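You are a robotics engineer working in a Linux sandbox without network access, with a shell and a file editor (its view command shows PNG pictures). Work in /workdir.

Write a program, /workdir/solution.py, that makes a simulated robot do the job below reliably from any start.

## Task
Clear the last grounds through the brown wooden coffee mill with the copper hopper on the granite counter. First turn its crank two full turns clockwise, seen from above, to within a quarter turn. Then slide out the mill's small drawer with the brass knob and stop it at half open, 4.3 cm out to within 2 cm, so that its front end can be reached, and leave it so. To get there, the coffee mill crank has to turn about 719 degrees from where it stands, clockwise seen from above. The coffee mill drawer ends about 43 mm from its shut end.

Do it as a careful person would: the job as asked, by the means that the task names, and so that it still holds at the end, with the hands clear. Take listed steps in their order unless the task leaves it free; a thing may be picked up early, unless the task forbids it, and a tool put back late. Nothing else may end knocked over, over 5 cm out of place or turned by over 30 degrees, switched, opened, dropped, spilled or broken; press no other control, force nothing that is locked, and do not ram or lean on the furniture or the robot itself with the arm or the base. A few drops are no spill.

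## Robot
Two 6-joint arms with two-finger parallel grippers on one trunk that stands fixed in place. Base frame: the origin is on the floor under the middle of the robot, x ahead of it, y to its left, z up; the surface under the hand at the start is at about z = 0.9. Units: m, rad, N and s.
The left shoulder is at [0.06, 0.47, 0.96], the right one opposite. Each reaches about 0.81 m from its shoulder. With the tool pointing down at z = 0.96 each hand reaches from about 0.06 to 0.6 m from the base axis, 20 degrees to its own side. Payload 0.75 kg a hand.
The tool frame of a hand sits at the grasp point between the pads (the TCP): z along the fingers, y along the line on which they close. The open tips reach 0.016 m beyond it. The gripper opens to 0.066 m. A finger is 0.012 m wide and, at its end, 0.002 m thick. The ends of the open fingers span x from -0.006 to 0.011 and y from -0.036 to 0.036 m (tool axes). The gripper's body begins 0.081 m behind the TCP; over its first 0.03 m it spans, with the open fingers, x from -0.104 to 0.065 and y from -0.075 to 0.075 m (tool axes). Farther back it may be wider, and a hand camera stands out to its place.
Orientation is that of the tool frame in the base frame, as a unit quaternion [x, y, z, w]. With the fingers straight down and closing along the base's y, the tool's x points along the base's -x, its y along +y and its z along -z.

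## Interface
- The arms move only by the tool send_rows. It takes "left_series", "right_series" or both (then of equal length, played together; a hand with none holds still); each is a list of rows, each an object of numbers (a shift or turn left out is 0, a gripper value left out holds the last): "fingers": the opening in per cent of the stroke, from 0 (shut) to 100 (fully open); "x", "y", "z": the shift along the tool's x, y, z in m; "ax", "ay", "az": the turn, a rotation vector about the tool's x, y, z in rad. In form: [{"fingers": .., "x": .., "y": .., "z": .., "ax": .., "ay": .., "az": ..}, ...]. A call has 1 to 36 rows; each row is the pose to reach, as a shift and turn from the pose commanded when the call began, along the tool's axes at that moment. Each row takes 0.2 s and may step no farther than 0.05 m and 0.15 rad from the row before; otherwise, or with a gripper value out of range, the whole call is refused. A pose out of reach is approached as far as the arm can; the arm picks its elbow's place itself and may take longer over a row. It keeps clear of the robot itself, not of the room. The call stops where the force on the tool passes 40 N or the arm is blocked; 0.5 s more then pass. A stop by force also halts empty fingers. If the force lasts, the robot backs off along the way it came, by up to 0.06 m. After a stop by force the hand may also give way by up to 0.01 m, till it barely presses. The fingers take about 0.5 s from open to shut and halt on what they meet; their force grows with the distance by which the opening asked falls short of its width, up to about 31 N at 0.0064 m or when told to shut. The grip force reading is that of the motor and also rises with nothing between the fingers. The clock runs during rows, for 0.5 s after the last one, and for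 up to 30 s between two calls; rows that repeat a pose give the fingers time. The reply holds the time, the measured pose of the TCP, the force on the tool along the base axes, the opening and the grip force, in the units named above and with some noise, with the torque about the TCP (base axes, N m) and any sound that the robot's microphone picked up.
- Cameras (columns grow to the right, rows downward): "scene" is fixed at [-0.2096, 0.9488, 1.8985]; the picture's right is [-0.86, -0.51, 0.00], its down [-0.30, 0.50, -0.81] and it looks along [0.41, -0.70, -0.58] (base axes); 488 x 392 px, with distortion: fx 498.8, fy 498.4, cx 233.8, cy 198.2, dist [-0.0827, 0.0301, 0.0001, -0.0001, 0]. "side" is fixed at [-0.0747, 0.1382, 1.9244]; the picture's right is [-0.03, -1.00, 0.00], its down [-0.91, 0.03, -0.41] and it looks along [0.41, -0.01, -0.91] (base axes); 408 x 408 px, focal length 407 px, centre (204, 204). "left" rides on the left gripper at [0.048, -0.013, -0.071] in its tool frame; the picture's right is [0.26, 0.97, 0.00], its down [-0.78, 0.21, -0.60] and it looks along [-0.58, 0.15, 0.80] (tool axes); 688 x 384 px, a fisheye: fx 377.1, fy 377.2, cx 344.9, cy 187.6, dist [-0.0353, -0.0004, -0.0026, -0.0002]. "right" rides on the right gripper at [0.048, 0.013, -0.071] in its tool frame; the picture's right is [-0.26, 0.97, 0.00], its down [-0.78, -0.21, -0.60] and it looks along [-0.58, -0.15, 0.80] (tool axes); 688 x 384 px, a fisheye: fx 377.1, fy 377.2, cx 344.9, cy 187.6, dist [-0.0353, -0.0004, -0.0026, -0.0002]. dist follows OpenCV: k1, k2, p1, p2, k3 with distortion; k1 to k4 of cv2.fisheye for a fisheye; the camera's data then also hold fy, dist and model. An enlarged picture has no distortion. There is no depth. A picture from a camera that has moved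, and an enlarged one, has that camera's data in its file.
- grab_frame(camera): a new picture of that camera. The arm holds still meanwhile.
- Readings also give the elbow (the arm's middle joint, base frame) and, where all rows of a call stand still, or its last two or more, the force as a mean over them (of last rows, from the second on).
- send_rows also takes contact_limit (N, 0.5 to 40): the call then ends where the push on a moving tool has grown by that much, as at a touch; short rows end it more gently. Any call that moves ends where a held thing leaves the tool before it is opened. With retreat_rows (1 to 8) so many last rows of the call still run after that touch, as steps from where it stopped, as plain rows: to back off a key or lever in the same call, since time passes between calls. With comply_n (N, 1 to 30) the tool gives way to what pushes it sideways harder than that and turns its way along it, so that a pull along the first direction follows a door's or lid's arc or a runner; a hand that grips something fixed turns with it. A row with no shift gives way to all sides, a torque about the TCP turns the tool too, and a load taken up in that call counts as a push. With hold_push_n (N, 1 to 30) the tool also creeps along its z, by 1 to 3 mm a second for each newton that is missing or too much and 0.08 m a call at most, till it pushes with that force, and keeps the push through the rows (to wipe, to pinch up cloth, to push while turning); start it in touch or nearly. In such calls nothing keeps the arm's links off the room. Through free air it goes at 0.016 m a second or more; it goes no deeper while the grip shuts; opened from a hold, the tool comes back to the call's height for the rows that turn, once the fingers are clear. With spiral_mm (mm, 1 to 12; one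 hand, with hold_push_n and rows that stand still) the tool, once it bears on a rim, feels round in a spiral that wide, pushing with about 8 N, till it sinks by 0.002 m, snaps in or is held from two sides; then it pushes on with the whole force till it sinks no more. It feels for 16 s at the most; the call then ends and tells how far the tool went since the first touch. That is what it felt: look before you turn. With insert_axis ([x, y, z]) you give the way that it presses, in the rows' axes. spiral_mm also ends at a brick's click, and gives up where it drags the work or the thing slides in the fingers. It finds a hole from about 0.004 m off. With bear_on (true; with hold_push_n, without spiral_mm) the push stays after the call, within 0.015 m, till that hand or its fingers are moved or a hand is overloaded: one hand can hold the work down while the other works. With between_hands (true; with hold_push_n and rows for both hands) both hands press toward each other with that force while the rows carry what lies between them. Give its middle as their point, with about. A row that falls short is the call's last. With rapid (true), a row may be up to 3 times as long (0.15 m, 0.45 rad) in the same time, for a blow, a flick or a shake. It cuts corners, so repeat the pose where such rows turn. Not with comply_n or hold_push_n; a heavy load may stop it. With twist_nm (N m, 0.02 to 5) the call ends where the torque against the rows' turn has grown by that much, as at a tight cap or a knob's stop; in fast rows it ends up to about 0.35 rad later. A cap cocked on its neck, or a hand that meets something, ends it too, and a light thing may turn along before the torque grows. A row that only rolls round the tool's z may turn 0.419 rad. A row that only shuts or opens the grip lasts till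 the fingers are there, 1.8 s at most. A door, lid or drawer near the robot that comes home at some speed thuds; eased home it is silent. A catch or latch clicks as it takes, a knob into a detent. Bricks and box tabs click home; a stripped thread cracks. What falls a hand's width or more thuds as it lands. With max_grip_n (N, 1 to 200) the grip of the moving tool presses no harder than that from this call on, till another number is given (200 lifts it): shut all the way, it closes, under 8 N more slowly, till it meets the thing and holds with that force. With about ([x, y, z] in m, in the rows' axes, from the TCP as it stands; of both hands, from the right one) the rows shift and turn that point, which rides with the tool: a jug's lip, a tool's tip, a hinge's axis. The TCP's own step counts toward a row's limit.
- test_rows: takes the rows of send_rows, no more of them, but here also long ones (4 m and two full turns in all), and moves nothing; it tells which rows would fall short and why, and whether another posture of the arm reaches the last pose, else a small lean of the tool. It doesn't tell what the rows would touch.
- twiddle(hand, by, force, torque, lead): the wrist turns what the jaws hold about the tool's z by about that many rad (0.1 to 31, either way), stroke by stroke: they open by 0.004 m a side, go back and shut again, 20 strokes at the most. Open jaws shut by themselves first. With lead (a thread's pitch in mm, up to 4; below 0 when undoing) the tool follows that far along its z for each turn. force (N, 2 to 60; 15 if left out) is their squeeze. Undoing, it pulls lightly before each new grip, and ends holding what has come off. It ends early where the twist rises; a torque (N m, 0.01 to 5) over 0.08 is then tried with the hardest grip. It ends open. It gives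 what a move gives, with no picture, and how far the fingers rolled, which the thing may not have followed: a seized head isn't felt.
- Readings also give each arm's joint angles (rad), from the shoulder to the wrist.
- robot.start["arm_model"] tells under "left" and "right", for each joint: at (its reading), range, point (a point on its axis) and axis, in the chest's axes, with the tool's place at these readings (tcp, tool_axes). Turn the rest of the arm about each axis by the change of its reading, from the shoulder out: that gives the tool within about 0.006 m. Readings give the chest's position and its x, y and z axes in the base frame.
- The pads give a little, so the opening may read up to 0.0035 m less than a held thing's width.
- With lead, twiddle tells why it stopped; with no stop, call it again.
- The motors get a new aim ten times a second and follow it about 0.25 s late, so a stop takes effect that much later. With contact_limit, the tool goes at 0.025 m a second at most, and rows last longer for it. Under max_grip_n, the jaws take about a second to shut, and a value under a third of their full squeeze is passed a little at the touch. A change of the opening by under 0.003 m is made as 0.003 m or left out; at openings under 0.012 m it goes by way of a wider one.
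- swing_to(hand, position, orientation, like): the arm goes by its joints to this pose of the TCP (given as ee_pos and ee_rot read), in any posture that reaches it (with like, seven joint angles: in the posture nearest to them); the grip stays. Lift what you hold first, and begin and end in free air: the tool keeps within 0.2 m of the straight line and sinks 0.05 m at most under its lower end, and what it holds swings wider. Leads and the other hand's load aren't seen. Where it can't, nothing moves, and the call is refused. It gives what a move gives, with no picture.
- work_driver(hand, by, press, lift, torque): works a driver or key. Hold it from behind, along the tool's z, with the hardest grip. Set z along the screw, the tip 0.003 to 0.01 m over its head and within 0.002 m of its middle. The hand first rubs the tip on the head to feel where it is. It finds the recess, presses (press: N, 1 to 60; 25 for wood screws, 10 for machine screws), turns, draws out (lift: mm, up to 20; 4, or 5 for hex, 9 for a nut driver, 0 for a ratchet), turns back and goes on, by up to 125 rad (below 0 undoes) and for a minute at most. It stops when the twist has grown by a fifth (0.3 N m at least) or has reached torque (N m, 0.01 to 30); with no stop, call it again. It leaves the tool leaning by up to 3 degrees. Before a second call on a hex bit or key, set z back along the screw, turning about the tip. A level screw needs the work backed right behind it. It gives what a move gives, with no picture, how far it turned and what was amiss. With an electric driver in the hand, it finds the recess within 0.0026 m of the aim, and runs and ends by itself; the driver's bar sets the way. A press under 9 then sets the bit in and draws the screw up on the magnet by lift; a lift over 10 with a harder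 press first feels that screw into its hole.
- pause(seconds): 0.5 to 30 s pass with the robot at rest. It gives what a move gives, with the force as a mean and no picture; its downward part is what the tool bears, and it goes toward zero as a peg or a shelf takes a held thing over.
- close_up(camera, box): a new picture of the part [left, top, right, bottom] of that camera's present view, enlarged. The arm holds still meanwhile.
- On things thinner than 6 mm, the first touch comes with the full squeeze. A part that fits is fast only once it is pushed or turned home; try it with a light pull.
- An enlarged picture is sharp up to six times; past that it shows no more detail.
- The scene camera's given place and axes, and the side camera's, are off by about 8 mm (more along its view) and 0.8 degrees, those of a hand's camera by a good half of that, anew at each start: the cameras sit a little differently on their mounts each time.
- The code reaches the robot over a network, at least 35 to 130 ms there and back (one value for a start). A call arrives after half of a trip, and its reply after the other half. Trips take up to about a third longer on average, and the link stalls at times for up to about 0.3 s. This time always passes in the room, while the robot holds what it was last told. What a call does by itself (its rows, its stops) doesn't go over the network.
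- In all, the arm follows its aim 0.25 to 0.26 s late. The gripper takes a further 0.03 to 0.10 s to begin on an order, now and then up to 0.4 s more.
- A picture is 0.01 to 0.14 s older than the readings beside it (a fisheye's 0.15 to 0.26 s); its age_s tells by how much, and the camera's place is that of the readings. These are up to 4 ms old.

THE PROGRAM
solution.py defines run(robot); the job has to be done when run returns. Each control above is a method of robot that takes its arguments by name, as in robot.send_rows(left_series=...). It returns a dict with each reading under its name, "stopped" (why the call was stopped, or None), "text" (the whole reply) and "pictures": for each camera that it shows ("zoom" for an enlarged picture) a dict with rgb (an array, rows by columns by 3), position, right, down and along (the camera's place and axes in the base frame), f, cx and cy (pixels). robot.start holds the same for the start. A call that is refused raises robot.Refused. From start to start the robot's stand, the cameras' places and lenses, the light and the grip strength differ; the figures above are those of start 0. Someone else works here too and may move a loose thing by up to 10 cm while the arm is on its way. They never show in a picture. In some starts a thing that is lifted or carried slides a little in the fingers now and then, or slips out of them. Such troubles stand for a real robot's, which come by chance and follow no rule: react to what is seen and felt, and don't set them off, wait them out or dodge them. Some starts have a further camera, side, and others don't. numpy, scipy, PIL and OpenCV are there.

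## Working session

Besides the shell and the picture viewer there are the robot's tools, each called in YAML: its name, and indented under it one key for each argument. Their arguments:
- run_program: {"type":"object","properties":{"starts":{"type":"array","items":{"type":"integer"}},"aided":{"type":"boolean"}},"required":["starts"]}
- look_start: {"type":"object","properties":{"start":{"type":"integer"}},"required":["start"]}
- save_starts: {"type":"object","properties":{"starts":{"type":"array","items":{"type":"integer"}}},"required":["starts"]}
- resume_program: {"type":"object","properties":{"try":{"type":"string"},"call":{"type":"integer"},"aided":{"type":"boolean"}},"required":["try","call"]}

Start 0 reads:
time_s: 0.0
left_ee_pos: [0.3002, 0.4695, 1.1578]
left_ee_rot: [0.0, 1.0, 0.001, -0.004]
left_wrist_force: [0.4, -0.1, -0.1]
left_wrist_torque: [-0.01, -0.05, -0.03]
left_opening: 0.066
left_grasp_force: 0.0
left_joint angles: [0.003, -0.337, 0.0, 1.587, -0.002, 1.901, 0.002]
left_elbow: [0.0171, 0.47, 1.263]
right_ee_pos: [0.3026, -0.1846, 1.2031]
right_ee_rot: [-0.001, 1.0, -0.003, -0.004]
right_wrist_force: [0.8, 1.2, 1.7]
right_wrist_torque: [-0.07, 0.04, -0.04]
right_opening: 0.066
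right_grasp_force: 0.1
right_joint angles: [0.866, 0.225, 0.0, 0.768, 0.002, 2.159, 0.864]
right_elbow: [0.1409, -0.375, 1.2389]
chest position: [-0.0, -0.0001, 0.96]
chest axes: [[1.0, 0.0, 0.0], [0.0, 1.0, 0.0], [0.0, 0.0, 1.0]]
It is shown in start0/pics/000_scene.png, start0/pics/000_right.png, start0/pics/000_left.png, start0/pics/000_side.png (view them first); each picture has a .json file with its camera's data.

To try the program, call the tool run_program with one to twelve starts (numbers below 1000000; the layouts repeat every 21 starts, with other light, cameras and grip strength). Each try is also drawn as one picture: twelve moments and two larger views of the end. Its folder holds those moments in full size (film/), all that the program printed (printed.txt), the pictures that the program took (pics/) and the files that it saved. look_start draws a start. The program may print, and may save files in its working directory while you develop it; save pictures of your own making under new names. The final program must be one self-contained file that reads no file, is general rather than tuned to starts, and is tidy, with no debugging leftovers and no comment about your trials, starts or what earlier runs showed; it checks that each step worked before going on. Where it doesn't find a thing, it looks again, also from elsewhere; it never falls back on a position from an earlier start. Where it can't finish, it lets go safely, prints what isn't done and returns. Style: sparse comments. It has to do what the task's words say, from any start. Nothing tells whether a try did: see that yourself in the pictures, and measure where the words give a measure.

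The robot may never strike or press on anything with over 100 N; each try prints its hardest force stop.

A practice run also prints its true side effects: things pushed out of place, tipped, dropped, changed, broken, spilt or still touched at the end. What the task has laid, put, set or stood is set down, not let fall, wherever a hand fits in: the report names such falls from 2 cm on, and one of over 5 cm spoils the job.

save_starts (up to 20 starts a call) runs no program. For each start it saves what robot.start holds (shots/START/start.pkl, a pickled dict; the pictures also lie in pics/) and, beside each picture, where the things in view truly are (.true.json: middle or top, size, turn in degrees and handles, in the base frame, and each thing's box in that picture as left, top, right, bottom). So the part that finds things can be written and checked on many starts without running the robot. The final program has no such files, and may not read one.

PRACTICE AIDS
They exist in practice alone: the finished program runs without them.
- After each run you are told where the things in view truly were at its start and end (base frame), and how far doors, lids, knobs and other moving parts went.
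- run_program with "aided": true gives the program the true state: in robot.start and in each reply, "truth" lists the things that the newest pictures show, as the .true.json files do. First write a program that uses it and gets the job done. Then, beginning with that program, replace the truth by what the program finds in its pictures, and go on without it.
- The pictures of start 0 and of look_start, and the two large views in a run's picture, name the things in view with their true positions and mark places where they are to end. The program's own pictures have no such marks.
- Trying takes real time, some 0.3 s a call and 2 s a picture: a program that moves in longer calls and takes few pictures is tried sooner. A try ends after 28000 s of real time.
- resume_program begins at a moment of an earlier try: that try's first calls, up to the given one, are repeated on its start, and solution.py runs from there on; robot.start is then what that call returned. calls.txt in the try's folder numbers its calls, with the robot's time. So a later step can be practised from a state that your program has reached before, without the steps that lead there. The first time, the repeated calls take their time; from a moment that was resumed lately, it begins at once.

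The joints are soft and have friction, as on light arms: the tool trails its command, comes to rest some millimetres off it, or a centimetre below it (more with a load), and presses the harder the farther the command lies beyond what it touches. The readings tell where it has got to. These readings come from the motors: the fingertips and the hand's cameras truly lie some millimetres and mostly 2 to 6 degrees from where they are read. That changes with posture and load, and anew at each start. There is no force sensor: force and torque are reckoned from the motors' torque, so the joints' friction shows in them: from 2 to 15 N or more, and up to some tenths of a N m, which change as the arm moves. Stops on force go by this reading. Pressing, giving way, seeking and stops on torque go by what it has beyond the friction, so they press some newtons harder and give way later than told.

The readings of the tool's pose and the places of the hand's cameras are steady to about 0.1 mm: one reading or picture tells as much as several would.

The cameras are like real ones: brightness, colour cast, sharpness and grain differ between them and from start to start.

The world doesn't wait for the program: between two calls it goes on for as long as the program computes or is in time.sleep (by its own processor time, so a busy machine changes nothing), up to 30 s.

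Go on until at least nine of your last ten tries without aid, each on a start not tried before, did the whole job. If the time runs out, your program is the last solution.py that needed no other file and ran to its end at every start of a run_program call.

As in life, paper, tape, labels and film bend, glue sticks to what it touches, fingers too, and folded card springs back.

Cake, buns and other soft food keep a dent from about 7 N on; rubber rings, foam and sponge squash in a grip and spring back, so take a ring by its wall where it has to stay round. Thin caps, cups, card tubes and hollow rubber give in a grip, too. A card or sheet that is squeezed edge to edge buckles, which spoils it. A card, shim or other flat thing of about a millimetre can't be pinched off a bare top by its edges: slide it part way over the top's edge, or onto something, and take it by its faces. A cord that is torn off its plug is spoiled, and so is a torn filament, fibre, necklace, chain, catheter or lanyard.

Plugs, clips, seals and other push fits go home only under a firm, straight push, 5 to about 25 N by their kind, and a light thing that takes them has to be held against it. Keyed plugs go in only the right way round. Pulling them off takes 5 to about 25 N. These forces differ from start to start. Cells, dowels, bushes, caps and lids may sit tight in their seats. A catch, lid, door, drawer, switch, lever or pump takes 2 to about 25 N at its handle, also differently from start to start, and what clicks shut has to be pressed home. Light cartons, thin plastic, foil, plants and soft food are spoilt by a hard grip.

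```bash
cd /workdir && ls -laR . | head -50 && cat start0/pics/*.json; nproc; python3 -c "import cv2, scipy, numpy, sys; print(cv2.__version__, scipy.__version__, numpy.__version__, sys.version)"; pip list 2>/dev/null
```

```text
.:
total 16
drwxr-xr-x  4 agent agent 4096 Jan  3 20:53 .
drwxr-xr-x 22 root  root  4096 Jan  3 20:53 ..
drwxr-xr-x  2 agent agent 4096 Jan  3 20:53 pics
drwxr-xr-x  3 agent agent 4096 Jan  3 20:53 start0

./pics:
total 8
drwxr-xr-x 2 agent agent 4096 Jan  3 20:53 .
drwxr-xr-x 4 agent agent 4096 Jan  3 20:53 ..

./start0:
total 12
drwxr-xr-x 3 agent agent 4096 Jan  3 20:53 .
drwxr-xr-x 4 agent agent 4096 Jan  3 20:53 ..
drwxr-xr-x 2 agent agent 4096 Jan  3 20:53 pics

./start0/pics:
total 1448
drwxr-xr-x 2 agent agent   4096 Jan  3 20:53 .
drwxr-xr-x 3 agent agent   4096 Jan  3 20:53 ..
-rw-r--r-- 1 agent agent    274 Jan  1  1970 000_left.json
-rw-r--r-- 1 agent agent 412732 Jan  1  1970 000_left.png
-rw-r--r-- 1 agent agent    278 Jan  1  1970 000_right.json
-rw-r--r-- 1 agent agent 419046 Jan  1  1970 000_right.png
-rw-r--r-- 1 agent agent    278 Jan  1  1970 000_scene.json
-rw-r--r-- 1 agent agent 346645 Jan  1  1970 000_scene.png
-rw-r--r-- 1 agent agent    200 Jan  1  1970 000_side.json
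-rw-r--r-- 1 agent agent 272108 Jan  1  1970 000_side.png
{"position": [0.2515, 0.457, 1.2295], "right": [-0.2572, 0.9664, 0.0019], "down": [0.7803, 0.2065, 0.5903], "along": [0.57, 0.1533, -0.8072], "f": 377.1, "cx": 344.9, "cy": 187.6, "fy": 377.2, "dist": [-0.0353, -0.0004, -0.0026, -0.0002], "model": "fisheye", "age_s": 0.196}{"position": [0.2547, -0.1719, 1.275], "right": [0.2541, 0.9671, -0.0099], "down": [0.7806, -0.1991, 0.5924], "along": [0.571, -0.1583, -0.8055], "f": 377.1, "cx": 344.9, "cy": 187.6, "fy": 377.2, "dist": [-0.0353, -0.0004, -0.0026, -0.0002], "model": "fisheye", "age_s": 0.223}{"position": [-0.2096, 0.9488, 1.8985], "right": [-0.8631, -0.505, 0.0], "down": [-0.2952, 0.5045, -0.8114], "along": [0.4098, -0.7003, -0.5845], "f": 498.8, "cx": 233.8, "cy": 198.2, "fy": 498.4, "dist": [-0.0827, 0.0301, 0.0001, -0.0001, 0], "model": "radial", "age_s": 0.026}{"position": [-0.0747, 0.1382, 1.9244], "right": [-0.0333, -0.9994, 0.0], "down": [-0.9123, 0.0304, -0.4085], "along": [0.4083, -0.0136, -0.9128], "f": 406.6, "cx": 204.0, "cy": 204.0, "age_s": 0.046}2
4.12.0 1.16.1 2.3.5 3.13.15 (main, Aug  5 2026, 12:25:43) [GCC 15.3.0]
```

View /workdir/start0/pics/000_scene.png

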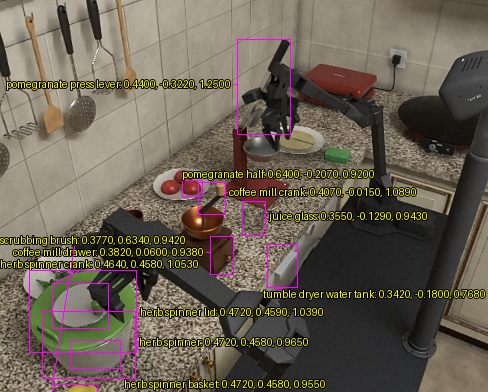

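View /workdir/start0/pics/000_right.png

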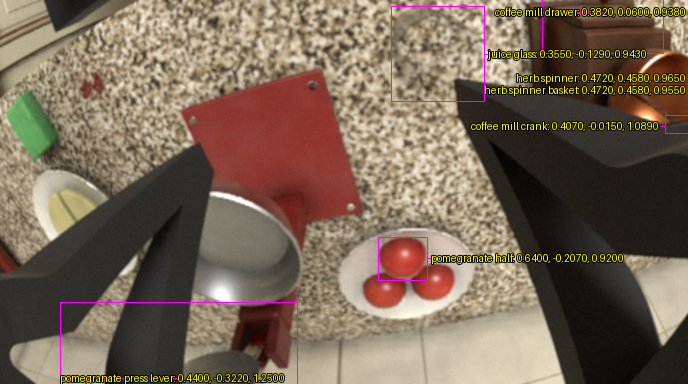

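View /workdir/start0/pics/000_left.png

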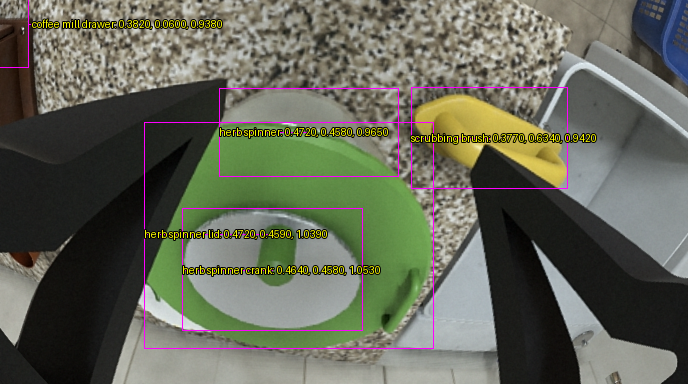

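View /workdir/start0/pics/000_side.png

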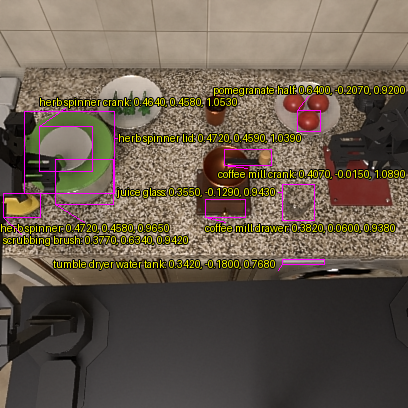

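save_starts:
  starts: [0,1,2,3,4,5,6,7,8,9,10,11,12,13,14,15,16,17,18,19]

```text
shots/0: start.pkl, pics/000_scene.true.json, pics/000_right.true.json, pics/000_left.true.json, pics/000_side.true.json
shots/1: start.pkl, pics/000_scene.true.json, pics/000_right.true.json, pics/000_left.true.json, pics/000_side.true.json
shots/2: start.pkl, pics/000_scene.true.json, pics/000_right.true.json, pics/000_left.true.json, pics/000_side.true.json
shots/3: start.pkl, pics/000_scene.true.json, pics/000_right.true.json, pics/000_left.true.json, pics/000_side.true.json
shots/4: start.pkl, pics/000_scene.true.json, pics/000_right.true.json, pics/000_left.true.json, pics/000_side.true.json
shots/5: start.pkl, pics/000_scene.true.json, pics/000_right.true.json, pics/000_left.true.json, pics/000_side.true.json
shots/6: start.pkl, pics/000_scene.true.json, pics/000_right.true.json, pics/000_left.true.json, pics/000_side.true.json
shots/7: start.pkl, pics/000_scene.true.json, pics/000_right.true.json, pics/000_left.true.json, pics/000_side.true.json
shots/8: start.pkl, pics/000_scene.true.json, pics/000_right.true.json, pics/000_left.true.json, pics/000_side.true.json
shots/9: start.pkl, pics/000_scene.true.json, pics/000_right.true.json, pics/000_left.true.json, pics/000_side.true.json
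shots/10: start.pkl, pics/000_scene.true.json, pics/000_right.true.json, pics/000_left.true.json, pics/000_side.true.json
shots/11: start.pkl, pics/000_scene.true.json, pics/000_right.true.json, pics/000_left.true.json, pics/000_side.true.json
shots/12: start.pkl, pics/000_scene.true.json, pics/000_right.true.json, pics/000_left.true.json, pics/000_side.true.json
shots/13: start.pkl, pics/000_scene.true.json, pics/000_right.true.json, pics/000_left.true.json, pics/000_side.true.json
shots/14: start.pkl, pics/000_scene.true.json, pics/000_right.true.json, pics/000_left.true.json, pics/000_side.true.json
shots/15: start.pkl, pics/000_scene.true.json, pics/000_right.true.json, pics/000_left.true.json, pics/000_side.true.json
shots/16: start.pkl, pics/000_scene.true.json, pics/000_right.true.json, pics/000_left.true.json, pics/000_side.true.json
shots/17: start.pkl, pics/000_scene.true.json, pics/000_right.true.json, pics/000_left.true.json, pics/000_side.true.json
shots/18: start.pkl, pics/000_scene.true.json, pics/000_right.true.json, pics/000_left.true.json, pics/000_side.true.json
shots/19: start.pkl, pics/000_scene.true.json, pics/000_right.true.json, pics/000_left.true.json, pics/000_side.true.json
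```

```bash
cd /workdir && ls -R shots | head -40; cat shots/0/pics/*scene.true.json 2>/dev/null || find . -name "*.true.json" | head
```

```text
shots:
0
1
10
11
12
13
14
15
16
17
18
19
2
3
4
5
6
7
8
9

shots/0:
pics
start.pkl

shots/0/pics:
000_left.json
000_left.png
000_left.true.json
000_right.json
000_right.png
000_right.true.json
000_scene.json
000_scene.png
000_scene.true.json
000_side.json
000_side.png
000_side.true.json

{"time_s": 0.0, "things": [{"name": "coffee mill crank", "centre": [0.407, -0.015, 1.089], "handles": [[0.407, -0.029, 1.097]], "moves": "turns", "axis": [0.0, 0.0, -1.0], "pivot": [0.411, 0.059, 1.07], "now": 1.0, "shut_open": [0.0, 360.0], "box": [198, 182, 225, 214]}, {"name": "coffee mill drawer", "centre": [0.382, 0.06, 0.938], "handles": [[0.327, 0.062, 0.945]], "moves": "slides", "axis": [-1.0, 0.03, 0.0], "now": 0.0, "shut_open": [0.0, 0.085], "box": [210, 236, 233, 274]}, {"name": "herb spinner crank", "centre": [0.464, 0.458, 1.053], "handles": [[0.422, 0.459, 1.072]], "moves": "turns", "axis": [0.0, 0.0, 1.0], "pivot": [0.472, 0.458, 1.049], "now": -0.0, "shut_open": [0.0, 360.0], "box": [52, 283, 108, 328]}, {"name": "pomegranate press lever", "centre": [0.44, -0.322, 1.25], "handles": [[0.384, -0.32, 1.389]], "moves": "turns", "axis": [-0.03, -1.0, 0.0], "pivot": [0.515, -0.324, 1.108], "now": -0.0, "shut_open": [0.0, 65.0], "box": [237, 39, 290, 134]}, {"name": "herb spinner lid", "centre": [0.472, 0.459, 1.039], "handles": [[0.475, 0.558, 1.061]], "moves": "turns", "axis": [1.0, -0.03, 0.0], "pivot": [0.469, 0.34, 1.034], "now": -0.0, "shut_open": [0.0, 100.0], "box": [29, 270, 136, 352]}, {"name": "herb spinner basket", "centre": [0.472, 0.458, 0.955], "moves": "turns", "axis": [0.0, 0.0, 1.0], "pivot": [0.472, 0.458, 0.909], "now":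 -0.0, "shut_open": [0.0, 360.0], "box": [70, 340, 120, 368]}, {"name": "herb spinner", "centre": [0.472, 0.458, 0.965], "size": [0.23, 0.224, 0.131], "yaw": 178.0, "tilt": 0, "foot_top_z": [0.9, 1.031], "box": [42, 311, 135, 378]}, {"name": "juice glass", "centre": [0.355, -0.129, 0.943], "size": [0.072, 0.072, 0.085], "yaw": 178.0, "tilt": 0, "foot_top_z": [0.9, 0.985], "box": [242, 201, 265, 235]}, {"name": "scrubbing brush", "centre": [0.377, 0.634, 0.942], "size": [0.163, 0.063, 0.084], "yaw": -92.0, "tilt": 0, "foot_top_z": [0.9, 0.984], "handles": [[0.377, 0.643, 0.975]], "box": [52, 384, 97, 406]}, {"name": "tumble dryer water tank", "centre": [0.342, -0.18, 0.768], "handles": [[0.246, -0.176, 0.751]], "moves": "slides", "axis": [-1.0, 0.03, 0.0], "now": 0.0, "shut_open": [0.0, 0.2], "box": [267, 244, 297, 287]}, {"name": "pomegranate half", "centre": [0.64, -0.207, 0.92], "size": [0.068, 0.068, 0.031], "yaw": -92.0, "tilt": 0, "foot_top_z": [0.905, 0.936], "box": [182, 180, 202, 196]}]}
```

save_starts:
  starts: [20,21,22,23,24,25,26,27,28,29,30,31,32,33,34,35,36,37,38,39]

```text
shots/20: start.pkl, pics/000_scene.true.json, pics/000_right.true.json, pics/000_left.true.json, pics/000_side.true.json
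shots/21: start.pkl, pics/000_scene.true.json, pics/000_right.true.json, pics/000_left.true.json, pics/000_side.true.json
shots/22: start.pkl, pics/000_scene.true.json, pics/000_right.true.json, pics/000_left.true.json, pics/000_side.true.json
shots/23: start.pkl, pics/000_scene.true.json, pics/000_right.true.json, pics/000_left.true.json, pics/000_side.true.json
shots/24: start.pkl, pics/000_scene.true.json, pics/000_right.true.json, pics/000_left.true.json, pics/000_side.true.json
shots/25: start.pkl, pics/000_scene.true.json, pics/000_right.true.json, pics/000_left.true.json, pics/000_side.true.json
shots/26: start.pkl, pics/000_scene.true.json, pics/000_right.true.json, pics/000_left.true.json, pics/000_side.true.json
shots/27: start.pkl, pics/000_scene.true.json, pics/000_right.true.json, pics/000_left.true.json, pics/000_side.true.json
shots/28: start.pkl, pics/000_scene.true.json, pics/000_right.true.json, pics/000_left.true.json, pics/000_side.true.json
shots/29: start.pkl, pics/000_scene.true.json, pics/000_right.true.json, pics/000_left.true.json, pics/000_side.true.json
shots/30: start.pkl, pics/000_scene.true.json, pics/000_right.true.json, pics/000_left.true.json, pics/000_side.true.json
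shots/31: start.pkl, pics/000_scene.true.json, pics/000_right.true.json, pics/000_left.true.json, pics/000_side.true.json
shots/32: start.pkl, pics/000_scene.true.json, pics/000_right.true.json, pics/000_left.true.json, pics/000_side.true.json
shots/33: start.pkl, pics/000_scene.true.json, pics/000_right.true.json, pics/000_left.true.json, pics/000_side.true.json
shots/34: start.pkl, pics/000_scene.true.json, pics/000_right.true.json, pics/000_left.true.json, pics/000_side.true.json
shots/35: start.pkl, pics/000_scene.true.json, pics/000_right.true.json, pics/000_left.true.json, pics/000_side.true.json
shots/36: start.pkl, pics/000_scene.true.json, pics/000_right.true.json, pics/000_left.true.json, pics/000_side.true.json
shots/37: start.pkl, pics/000_scene.true.json, pics/000_right.true.json, pics/000_left.true.json, pics/000_side.true.json
shots/38: start.pkl, pics/000_scene.true.json, pics/000_right.true.json, pics/000_left.true.json, pics/000_side.true.json
shots/39: start.pkl, pics/000_scene.true.json, pics/000_right.true.json, pics/000_left.true.json, pics/000_side.true.json
```

```bash
cd /workdir && cat > summ.py <<'E'
import json,glob,pickle,sys,os,numpy as np
for s in sorted(int(d) for d in os.listdir('shots')):
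    T={}
    for f in glob.glob(f'shots/{s}/pics/*.true.json'):
        for t in json.load(open(f))['things']: T[t['name']]=t
    st=pickle.load(open(f'shots/{s}/start.pkl','rb'))
    c=T.get('coffee mill crank');d=T.get('coffee mill drawer')
    p=np.array(c['pivot']);h=np.array(c['handles'][0]);k=np.array(d['handles'][0])
    print(s,list(st['pictures']),'piv',p,'r %.3f dz %.3f ang %.0f'%(np.hypot(*(h-p)[:2]),h[2]-p[2],np.degrees(np.arctan2(*(h-p)[1::-1]))),'now',c['now'],'knob',np.round(k-p,3),d['axis'],d['shut_open'],d['now'],'L',np.round(st['left_ee_pos'],2),'R',np.round(st['right_ee_pos'],2))
E
python3 summ.py
python3 -c "
import pickle
st=pickle.load(open('/workdir/shots/0/start.pkl','rb'))
for k,v in st.items():
    if k!='pictures': print(k,v)
for k,v in st['pictures'].items(): print(k,{a:(b if a!='rgb' else b.shape) for a,b in v.items()})
"
```

```text
0 ['scene', 'right', 'left', 'side'] piv [0.411 0.059 1.07 ] r 0.088 dz 0.027 ang -93 now 1.0 knob [-0.084  0.003 -0.125] [-1.0, 0.03, 0.0] [0.0, 0.085] 0.0 L [0.3  0.47 1.16] R [ 0.3  -0.18  1.2 ]
1 ['scene', 'right', 'left', 'side'] piv [0.432 0.07  1.07 ] r 0.088 dz 0.027 ang -87 now 1.0 knob [-0.084 -0.007 -0.125] [-1.0, -0.08, 0.0] [0.0, 0.085] 0.0 L [0.3  0.47 1.16] R [ 0.3  -0.47  1.16]
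2 ['scene', 'right', 'left', 'side'] piv [0.422 0.137 1.07 ] r 0.088 dz 0.027 ang -88 now 1.0 knob [-0.083 -0.004 -0.125] [-1.0, -0.05, 0.0] [0.0, 0.085] 0.0 L [0.3  0.19 1.2 ] R [ 0.3  -0.47  1.16]
3 ['scene', 'right', 'left', 'side'] piv [0.405 0.092 1.07 ] r 0.087 dz 0.027 ang -89 now 1.0 knob [-0.084 -0.002 -0.125] [-1.0, -0.03, 0.0] [0.0, 0.085] 0.0 L [0.3  0.47 1.16] R [ 0.3  -0.47  1.16]
4 ['scene', 'right', 'left', 'side'] piv [0.456 0.038 1.07 ] r 0.088 dz 0.027 ang -91 now 1.0 knob [-0.084 -0.001 -0.125] [-1.0, -0.01, 0.0] [0.0, 0.085] 0.0 L [0.3  0.47 1.16] R [ 0.29 -0.2   1.2 ]
5 ['scene', 'right', 'left', 'side'] piv [0.447 0.12  1.07 ] r 0.088 dz 0.027 ang -88 now 1.0 knob [-0.084 -0.004 -0.125] [-1.0, -0.06, 0.0] [0.0, 0.085] 0.0 L [0.3  0.47 1.16] R [ 0.3  -0.47  1.16]
6 ['scene', 'right', 'left', 'side'] piv [0.497 0.085 1.07 ] r 0.088 dz 0.027 ang -86 now 1.0 knob [-0.083 -0.007 -0.125] [-1.0, -0.08, 0.0] [0.0, 0.085] 0.0 L [0.3  0.47 1.16] R [ 0.3  -0.47  1.16]
7 ['scene', 'right', 'left', 'side'] piv [0.441 0.096 1.07 ] r 0.088 dz 0.027 ang -92 now 1.0 knob [-0.083  0.002 -0.125] [-1.0, 0.02, 0.0] [0.0, 0.085] 0.0 L [0.3  0.47 1.16] R [ 0.3  -0.47  1.16]
8 ['scene', 'right', 'left', 'side'] piv [0.482 0.061 1.07 ] r 0.088 dz 0.027 ang -93 now 1.0 knob [-0.083  0.002 -0.125] [-1.0, 0.03, 0.0] [0.0, 0.085] 0.0 L [0.3  0.47 1.2 ] R [ 0.26 -0.13  1.2 ]
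9 ['scene', 'right', 'left', 'side'] piv [0.52  0.107 1.07 ] r 0.088 dz 0.027 ang -95 now 1.0 knob [-0.083  0.006 -0.125] [-1.0, 0.08, 0.0] [0.0, 0.085] 0.0 L [0.3  0.47 1.16] R [ 0.3  -0.47  1.16]
10 ['scene', 'right', 'left', 'side'] piv [0.428 0.054 1.07 ] r 0.088 dz 0.027 ang -89 now 1.0 knob [-0.084 -0.004 -0.125] [-1.0, -0.04, 0.0] [0.0, 0.085] 0.0 L [0.3  0.47 1.16] R [ 0.26 -0.13  1.2 ]
11 ['scene', 'right', 'left', 'side'] piv [0.494 0.052 1.07 ] r 0.088 dz 0.027 ang -98 now 1.0 knob [-0.083  0.01  -0.125] [-0.99, 0.12, 0.0] [0.0, 0.085] 0.0 L [0.3  0.47 1.16] R [ 0.3  -0.47  1.16]
12 ['scene', 'right', 'left', 'side'] piv [0.436 0.067 1.07 ] r 0.088 dz 0.027 ang -88 now 1.0 knob [-0.083 -0.005 -0.125] [-1.0, -0.05, 0.0] [0.0, 0.085] 0.0 L [0.3  0.47 1.16] R [ 0.25 -0.14  1.2 ]
13 ['scene', 'right', 'left', 'side'] piv [0.446 0.087 1.07 ] r 0.088 dz 0.027 ang -88 now 1.0 knob [-0.084 -0.005 -0.125] [-1.0, -0.06, 0.0] [0.0, 0.085] 0.0 L [0.3  0.47 1.16] R [ 0.3  -0.47  1.16]
14 ['scene', 'right', 'left', 'side'] piv [0.504 0.085 1.07 ] r 0.088 dz 0.027 ang -98 now 1.0 knob [-0.083  0.01  -0.125] [-0.99, 0.12, 0.0] [0.0, 0.085] 0.0 L [0.3  0.47 1.16] R [ 0.3  -0.47  1.16]
15 ['scene', 'right', 'left', 'side'] piv [0.469 0.149 1.07 ] r 0.088 dz 0.027 ang -94 now 1.0 knob [-0.083  0.004 -0.125] [-1.0, 0.05, 0.0] [0.0, 0.085] 0.0 L [0.3  0.47 1.16] R [ 0.3  -0.47  1.16]
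16 ['scene', 'right', 'left', 'side'] piv [0.485 0.114 1.07 ] r 0.089 dz 0.027 ang -97 now 1.0 knob [-0.083  0.009 -0.125] [-0.99, 0.11, 0.0] [0.0, 0.085] 0.0 L [0.3  0.47 1.16] R [ 0.3  -0.47  1.16]
17 ['scene', 'right', 'left', 'side'] piv [0.463 0.101 1.07 ] r 0.088 dz 0.027 ang -89 now 1.0 knob [-0.083 -0.003 -0.125] [-1.0, -0.04, 0.0] [0.0, 0.085] 0.0 L [0.3  0.47 1.16] R [ 0.3  -0.47  1.16]
18 ['scene', 'right', 'left', 'side'] piv [0.446 0.126 1.07 ] r 0.087 dz 0.027 ang -85 now 1.0 knob [-0.083 -0.009 -0.125] [-0.99, -0.11, 0.0] [0.0, 0.085] 0.0 L [0.25 0.15 1.2 ] R [ 0.3  -0.47  1.16]
19 ['scene', 'right', 'left', 'side'] piv [0.492 0.183 1.07 ] r 0.087 dz 0.027 ang -85 now 1.0 knob [-0.083 -0.007 -0.125] [-1.0, -0.09, 0.0] [0.0, 0.085] 0.0 L [0.22 0.69 1.2 ] R [ 0.3  -0.47  1.16]
20 ['scene', 'right', 'left', 'side'] piv [0.492 0.13  1.07 ] r 0.088 dz 0.027 ang -88 now 1.0 knob [-0.084 -0.005 -0.125] [-1.0, -0.05, 0.0] [0.0, 0.085] 0.0 L [0.26 0.13 1.2 ] R [ 0.3  -0.47  1.16]
21 ['scene', 'right', 'left', 'side'] piv [0.411 0.059 1.07 ] r 0.088 dz 0.027 ang -93 now 1.0 knob [-0.084  0.003 -0.125] [-1.0, 0.03, 0.0] [0.0, 0.085] 0.0 L [0.3  0.47 1.16] R [ 0.3  -0.47  1.16]
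22 ['scene', 'right', 'left', 'side'] piv [0.432 0.07  1.07 ] r 0.088 dz 0.027 ang -87 now 1.0 knob [-0.084 -0.007 -0.125] [-1.0, -0.08, 0.0] [0.0, 0.085] 0.0 L [0.3  0.47 1.16] R [ 0.3  -0.47  1.16]
23 ['scene', 'right', 'left', 'side'] piv [0.422 0.137 1.07 ] r 0.088 dz 0.027 ang -88 now 1.0 knob [-0.083 -0.004 -0.125] [-1.0, -0.05, 0.0] [0.0, 0.085] 0.0 L [0.3  0.47 1.16] R [ 0.3  -0.47  1.16]
24 ['scene', 'right', 'left', 'side'] piv [0.405 0.092 1.07 ] r 0.087 dz 0.027 ang -89 now 1.0 knob [-0.084 -0.002 -0.125] [-1.0, -0.03, 0.0] [0.0, 0.085] 0.0 L [0.3  0.47 1.16] R [ 0.3  -0.47  1.16]
25 ['scene', 'right', 'left', 'side'] piv [0.456 0.038 1.07 ] r 0.088 dz 0.027 ang -91 now 1.0 knob [-0.084 -0.001 -0.125] [-1.0, -0.01, 0.0] [0.0, 0.085] 0.0 L [0.3  0.47 1.16] R [ 0.3  -0.19  1.2 ]
26 ['scene', 'right', 'left', 'side'] piv [0.447 0.12  1.07 ] r 0.088 dz 0.027 ang -88 now 1.0 knob [-0.084 -0.004 -0.125] [-1.0, -0.06, 0.0] [0.0, 0.085] 0.0 L [0.3  0.47 1.16] R [ 0.3  -0.47  1.16]
27 ['scene', 'right', 'left', 'side'] piv [0.497 0.085 1.07 ] r 0.088 dz 0.027 ang -86 now 1.0 knob [-0.083 -0.007 -0.125] [-1.0, -0.08, 0.0] [0.0, 0.085] 0.0 L [0.3  0.47 1.16] R [ 0.3  -0.47  1.16]
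28 ['scene', 'right', 'left', 'side'] piv [0.441 0.096 1.07 ] r 0.088 dz 0.027 ang -92 now 1.0 knob [-0.083  0.002 -0.125] [-1.0, 0.02, 0.0] [0.0, 0.085] 0.0 L [0.3  0.47 1.16] R [ 0.3  -0.47  1.16]
29 ['scene', 'right', 'left', 'side'] piv [0.482 0.061 1.07 ] r 0.088 dz 0.027 ang -93 now 1.0 knob [-0.083  0.002 -0.125] [-1.0, 0.03, 0.0] [0.0, 0.085] 0.0 L [0.3  0.47 1.2 ] R [ 0.25 -0.14  1.2 ]
30 ['scene', 'right', 'left', 'side'] piv [0.52  0.107 1.07 ] r 0.088 dz 0.027 ang -95 now 1.0 knob [-0.083  0.006 -0.125] [-1.0, 0.08, 0.0] [0.0, 0.085] 0.0 L [0.3  0.18 1.2 ] R [ 0.3  -0.47  1.16]
31 ['scene', 'right', 'left', 'side'] piv [0.428 0.054 1.07 ] r 0.088 dz 0.027 ang -89 now 1.0 knob [-0.084 -0.004 -0.125] [-1.0, -0.04, 0.0] [0.0, 0.085] 0.0 L [0.3  0.47 1.16] R [ 0.25 -0.14  1.2 ]
32 ['scene', 'right', 'left', 'side'] piv [0.494 0.052 1.07 ] r 0.088 dz 0.027 ang -98 now 1.0 knob [-0.083  0.01  -0.125] [-0.99, 0.12, 0.0] [0.0, 0.085] 0.0 L [0.3  0.47 1.16] R [ 0.3  -0.47  1.16]
33 ['scene', 'right', 'left', 'side'] piv [0.436 0.067 1.07 ] r 0.088 dz 0.027 ang -88 now 1.0 knob [-0.083 -0.005 -0.125] [-1.0, -0.05, 0.0] [0.0, 0.085] 0.0 L [0.3  0.47 1.16] R [ 0.3  -0.47  1.16]
34 ['scene', 'right', 'left', 'side'] piv [0.446 0.087 1.07 ] r 0.088 dz 0.027 ang -88 now 1.0 knob [-0.084 -0.005 -0.125] [-1.0, -0.06, 0.0] [0.0, 0.085] 0.0 L [0.3  0.47 1.16] R [ 0.3  -0.47  1.16]
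35 ['scene', 'right', 'left', 'side'] piv [0.504 0.085 1.07 ] r 0.088 dz 0.027 ang -98 now 1.0 knob [-0.083  0.01  -0.125] [-0.99, 0.12, 0.0] [0.0, 0.085] 0.0 L [0.3  0.47 1.16] R [ 0.3  -0.47  1.16]
36 ['scene', 'right', 'left', 'side'] piv [0.469 0.149 1.07 ] r 0.088 dz 0.027 ang -94 now 1.0 knob [-0.083  0.004 -0.125] [-1.0, 0.05, 0.0] [0.0, 0.085] 0.0 L [0.29 0.2  1.2 ] R [ 0.3  -0.47  1.16]
37 ['scene', 'right', 'left', 'side'] piv [0.485 0.114 1.07 ] r 0.089 dz 0.027 ang -97 now 1.0 knob [-0.083  0.009 -0.125] [-0.99, 0.11, 0.0] [0.0, 0.085] 0.0 L [0.3  0.47 1.16] R [ 0.3  -0.47  1.16]
38 ['scene', 'right', 'left', 'side'] piv [0.463 0.101 1.07 ] r 0.088 dz 0.027 ang -89 now 1.0 knob [-0.083 -0.003 -0.125] [-1.0, -0.04, 0.0] [0.0, 0.085] 0.0 L [0.3  0.47 1.16] R [ 0.3  -0.47  1.16]
39 ['scene', 'right', 'left', 'side'] piv [0.446 0.126 1.07 ] r 0.087 dz 0.027 ang -85 now 1.0 knob [-0.083 -0.009 -0.125] [-0.99, -0.11, 0.0] [0.0, 0.085] 0.0 L [0.3  0.47 1.16] R [ 0.3  -0.47  1.16]
stopped None
text time_s: 0.0
left_ee_pos: [0.3002, 0.4695, 1.1578]
left_ee_rot: [0.0, 1.0, 0.001, -0.004]
left_wrist_force: [0.4, -0.1, -0.1]
left_wrist_torque: [-0.01, -0.05, -0.03]
left_opening: 0.066
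left_grasp_force: 0.0
left_joint angles: [0.003, -0.337, 0.0, 1.587, -0.002, 1.901, 0.002]
left_elbow: [0.0171, 0.47, 1.263]
right_ee_pos: [0.3026, -0.1846, 1.2031]
right_ee_rot: [-0.001, 1.0, -0.003, -0.004]
right_wrist_force: [0.8, 1.2, 1.7]
right_wrist_torque: [-0.07, 0.04, -0.04]
right_opening: 0.066
right_grasp_force: 0.1
right_joint angles: [0.866, 0.225, 0.0, 0.768, 0.002, 2.159, 0.864]
right_elbow: [0.1409, -0.375, 1.2389]
chest position: [-0.0, -0.0001, 0.96]
chest axes: [[1.0, 0.0, 0.0], [0.0, 1.0, 0.0], [0.0, 0.0, 1.0]]
time_s 0.0
left_ee_pos [0.3002, 0.4695, 1.1578]
left_ee_rot [0.0, 1.0, 0.001, -0.004]
left_wrist_force [0.4, -0.1, -0.1]
left_wrist_torque [-0.01, -0.05, -0.03]
left_opening 0.066
left_grasp_force 0.0
left_joint angles [0.003, -0.337, 0.0, 1.587, -0.002, 1.901, 0.002]
left_elbow [0.0171, 0.47, 1.263]
right_ee_pos [0.3026, -0.1846, 1.2031]
right_ee_rot [-0.001, 1.0, -0.003, -0.004]
right_wrist_force [0.8, 1.2, 1.7]
right_wrist_torque [-0.07, 0.04, -0.04]
right_opening 0.066
right_grasp_force 0.1
right_joint angles [0.866, 0.225, 0.0, 0.768, 0.002, 2.159, 0.864]
right_elbow [0.1409, -0.375, 1.2389]
chest position [-0.0, -0.0001, 0.96]
chest axes [[1.0, 0.0, 0.0], [0.0, 1.0, 0.0], [0.0, 0.0, 1.0]]
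arm_model {'left': {'at': [0.00262, -0.3365, 0.0, 1.5865, -0.00122, 1.90049, 0.00227], 'range': [[-3.05433, 3.05433], [-1.81514, 1.22173], [0.0, 0.0], [0.03491, 3.10669], [-3.05433, 3.05433], [-1.8326, 2.19911], [-3.05433, 3.05433]], 'point': [[0.06, 0.47, -0.0481], [0.06, 0.47, 0.0], [0.06, 0.47, 0.0], [0.0171, 0.4701, 0.3028], [0.2069, 0.4696, 0.3659], [0.3018, 0.4694, 0.3974], [0.3009, 0.4695, 0.2927]], 'axis': [[0.0, 0.0, -1.0], [0.0027, 1.0, 0.0], [0.0, 0.0, 0.0], [0.0027, 1.0, 0.0], [-0.949, 0.0025, -0.3153], [0.0023, 1.0, 0.0011], [0.0088, -0.0011, 1.0]], 'slides': [False, False, False, False, False, False, False], 'tcp': [0.3002, 0.4696, 0.1977], 'tool_axes': [[-1.0, -0.0009, 0.008], [-0.0008, 1.0, 0.0011], [-0.008, 0.0011, -1.0]]}, 'right': {'at': [0.86551, 0.22532, 0.0, 0.76864, 0.00227, 2.15845, 0.86411], 'range': [[-3.05433, 3.05433], [-1.81514, 1.22173], [0.0, 0.0], [0.03491, 3.10669], [-3.05433, 3.05433], [-1.8326, 2.19911], [-3.05433, 3.05433]], 'point': [[0.06, -0.47, -0.048], [0.06, -0.47, 0.0], [0.06, -0.47, 0.0], [0.1411, -0.3748, 0.2791], [0.2498, -0.2472, 0.3882], [0.3041, -0.1833, 0.4427], [0.3032, -0.1841, 0.338]], 'axis': [[0.0, 0.0, 1.0], [-0.7614, 0.6483, 0.0], [0.0, 0.0, 0.0], [-0.7614, 0.6483, 0.0], [0.5434, 0.6382, 0.5454], [-0.7622, 0.6473, 0.002], [-0.0084, -0.0069, -0.9999]], 'slides': [False, False, False, False, False, False, False], 'tcp': [0.3025, -0.1847, 0.243], 'tool_axes': [[-1.0, -0.0017, 0.0077], [-0.0018, 1.0, -0.0069], [-0.0076, -0.0069, -0.9999]]}}
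scene {'position': array([-0.2096,  0.9488,  1.8985]), 'right': array([-0.8631, -0.505 ,  0.    ]), 'down': array([-0.2952,  0.5045, -0.8114]), 'along': array([ 0.4098, -0.7003, -0.5845]), 'f': 498.8, 'cx': 233.8, 'cy': 198.2, 'fy': 498.4, 'dist': array([-0.0827,  0.0301,  0.0001, -0.0001,  0.    ]), 'model': 'radial', 'age_s': 0.026, 'rgb': (392, 488, 3)}
right {'position': array([ 0.2547, -0.1719,  1.275 ]), 'right': array([ 0.2541,  0.9671, -0.0099]), 'down': array([ 0.7806, -0.1991,  0.5924]), 'along': array([ 0.571 , -0.1583, -0.8055]), 'f': 377.1, 'cx': 344.9, 'cy': 187.6, 'fy': 377.2, 'dist': array([-0.0353, -0.0004, -0.0026, -0.0002]), 'model': 'fisheye', 'age_s': 0.223, 'rgb': (384, 688, 3)}
left {'position': array([0.2515, 0.457 , 1.2295]), 'right': array([-0.2572,  0.9664,  0.0019]), 'down': array([0.7803, 0.2065, 0.5903]), 'along': array([ 0.57  ,  0.1533, -0.8072]), 'f': 377.1, 'cx': 344.9, 'cy': 187.6, 'fy': 377.2, 'dist': array([-0.0353, -0.0004, -0.0026, -0.0002]), 'model': 'fisheye', 'age_s': 0.196, 'rgb': (384, 688, 3)}
side {'position': array([-0.0747,  0.1382,  1.9244]), 'right': array([-0.0333, -0.9994,  0.    ]), 'down': array([-0.9123,  0.0304, -0.4085]), 'along': array([ 0.4083, -0.0136, -0.9128]), 'f': 406.6, 'cx': 204.0, 'cy': 204.0, 'age_s': 0.046, 'rgb': (408, 408, 3)}
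```

```bash
cd /workdir && cat > mont.py <<'E'
import pickle,numpy as np,cv2,sys
def mont(ims,n):
    h=max(i.shape[0] for i in ims);w=max(i.shape[1] for i in ims)
    R=(len(ims)+n-1)//n
    o=np.zeros((R*h,n*w,3),np.uint8)
    for k,i in enumerate(ims): o[k//n*h:k//n*h+i.shape[0],k%n*w:k%n*w+i.shape[1]]=i
    return o
if __name__=='__main__':
    for cam in ['scene','side']:
        ims=[]
        for s in range(12):
            st=pickle.load(open(f'shots/{s}/start.pkl','rb'))
            p=st['pictures'][cam]
            print(s,cam,p['position'],p['along'],p['f'],p['rgb'].shape)
            ims.append(p['rgb'][...,::-1])
        cv2.imwrite(f'pics/m_{cam}.png',mont(ims,4))
E
python3 mont.py
```

```text
0 scene [-0.2096  0.9488  1.8985] [ 0.4098 -0.7003 -0.5845] 498.8 (392, 488, 3)
1 scene [-0.3222 -0.8659  1.8801] [ 0.5088  0.6301 -0.5866] 498.8 (392, 488, 3)
2 scene [ 0.4804 -0.8172  1.5344] [-0.2155  0.8497 -0.4812] 498.8 (392, 488, 3)
3 scene [-0.214   0.6512  1.6232] [ 0.6188 -0.6113 -0.4933] 498.8 (392, 488, 3)
4 scene [-0.0627  0.6585  1.7272] [ 0.4484 -0.631  -0.633 ] 452.5 (392, 488, 3)
5 scene [-0.0554 -0.6888  1.6527] [ 0.4118  0.6891 -0.5963] 495.3 (392, 488, 3)
6 scene [-0.282   0.8584  1.8533] [ 0.5115 -0.6511 -0.5607] 498.8 (392, 488, 3)
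7 scene [-0.0862  0.4327  1.8733] [ 0.3866 -0.5309 -0.7541] 498.8 (392, 488, 3)
8 scene [0.542  0.5853 1.8381] [-0.2353 -0.5501 -0.8013] 428.0 (392, 488, 3)
9 scene [-0.3038  0.7002  1.9843] [ 0.5249 -0.5274 -0.6681] 498.8 (392, 488, 3)
10 scene [-0.0108  0.626   1.8052] [ 0.3521 -0.5937 -0.7236] 427.4 (392, 488, 3)
11 scene [-0.0506  0.4416  1.8585] [ 0.4086 -0.5475 -0.7302] 498.8 (392, 488, 3)
0 side [-0.0747  0.1382  1.9244] [ 0.4083 -0.0136 -0.9128] 406.6 (408, 408, 3)
1 side [-0.004   0.0233  2.0266] [ 0.3222 -0.0197 -0.9465] 321.6 (408, 408, 3)
2 side [ 0.079  -0.0479  1.9339] [ 0.1962 -0.056  -0.979 ] 397.2 (408, 408, 3)
3 side [ 0.0317 -0.2319  2.0115] [ 0.3168  0.1062 -0.9425] 463.4 (408, 408, 3)
4 side [0.5924 0.0193 1.9204] [-0.3113  0.0947 -0.9456] 409.9 (408, 408, 3)
5 side [0.185  0.0739 2.0505] [ 0.1188 -0.1004 -0.9878] 560.5 (408, 408, 3)
6 side [ 0.763  -0.0599  2.3212] [-0.3433  0.0401 -0.9384] 440.1 (408, 408, 3)
7 side [ 0.2258 -0.1781  2.0377] [ 0.0584  0.1868 -0.9807] 560.5 (408, 408, 3)
8 side [0.1835 0.0894 1.9829] [ 0.1604 -0.1768 -0.9711] 560.5 (408, 408, 3)
9 side [1.0000e-04 5.0000e-04 1.9965e+00] [ 0.4041 -0.001  -0.9147] 311.4 (408, 408, 3)
10 side [0.3838 0.1385 1.9886] [-0.1403 -0.2354 -0.9617] 560.5 (408, 408, 3)
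11 side [ 0.1226 -0.1243  2.0264] [ 0.2497  0.1024 -0.9629] 560.5 (408, 408, 3)
```

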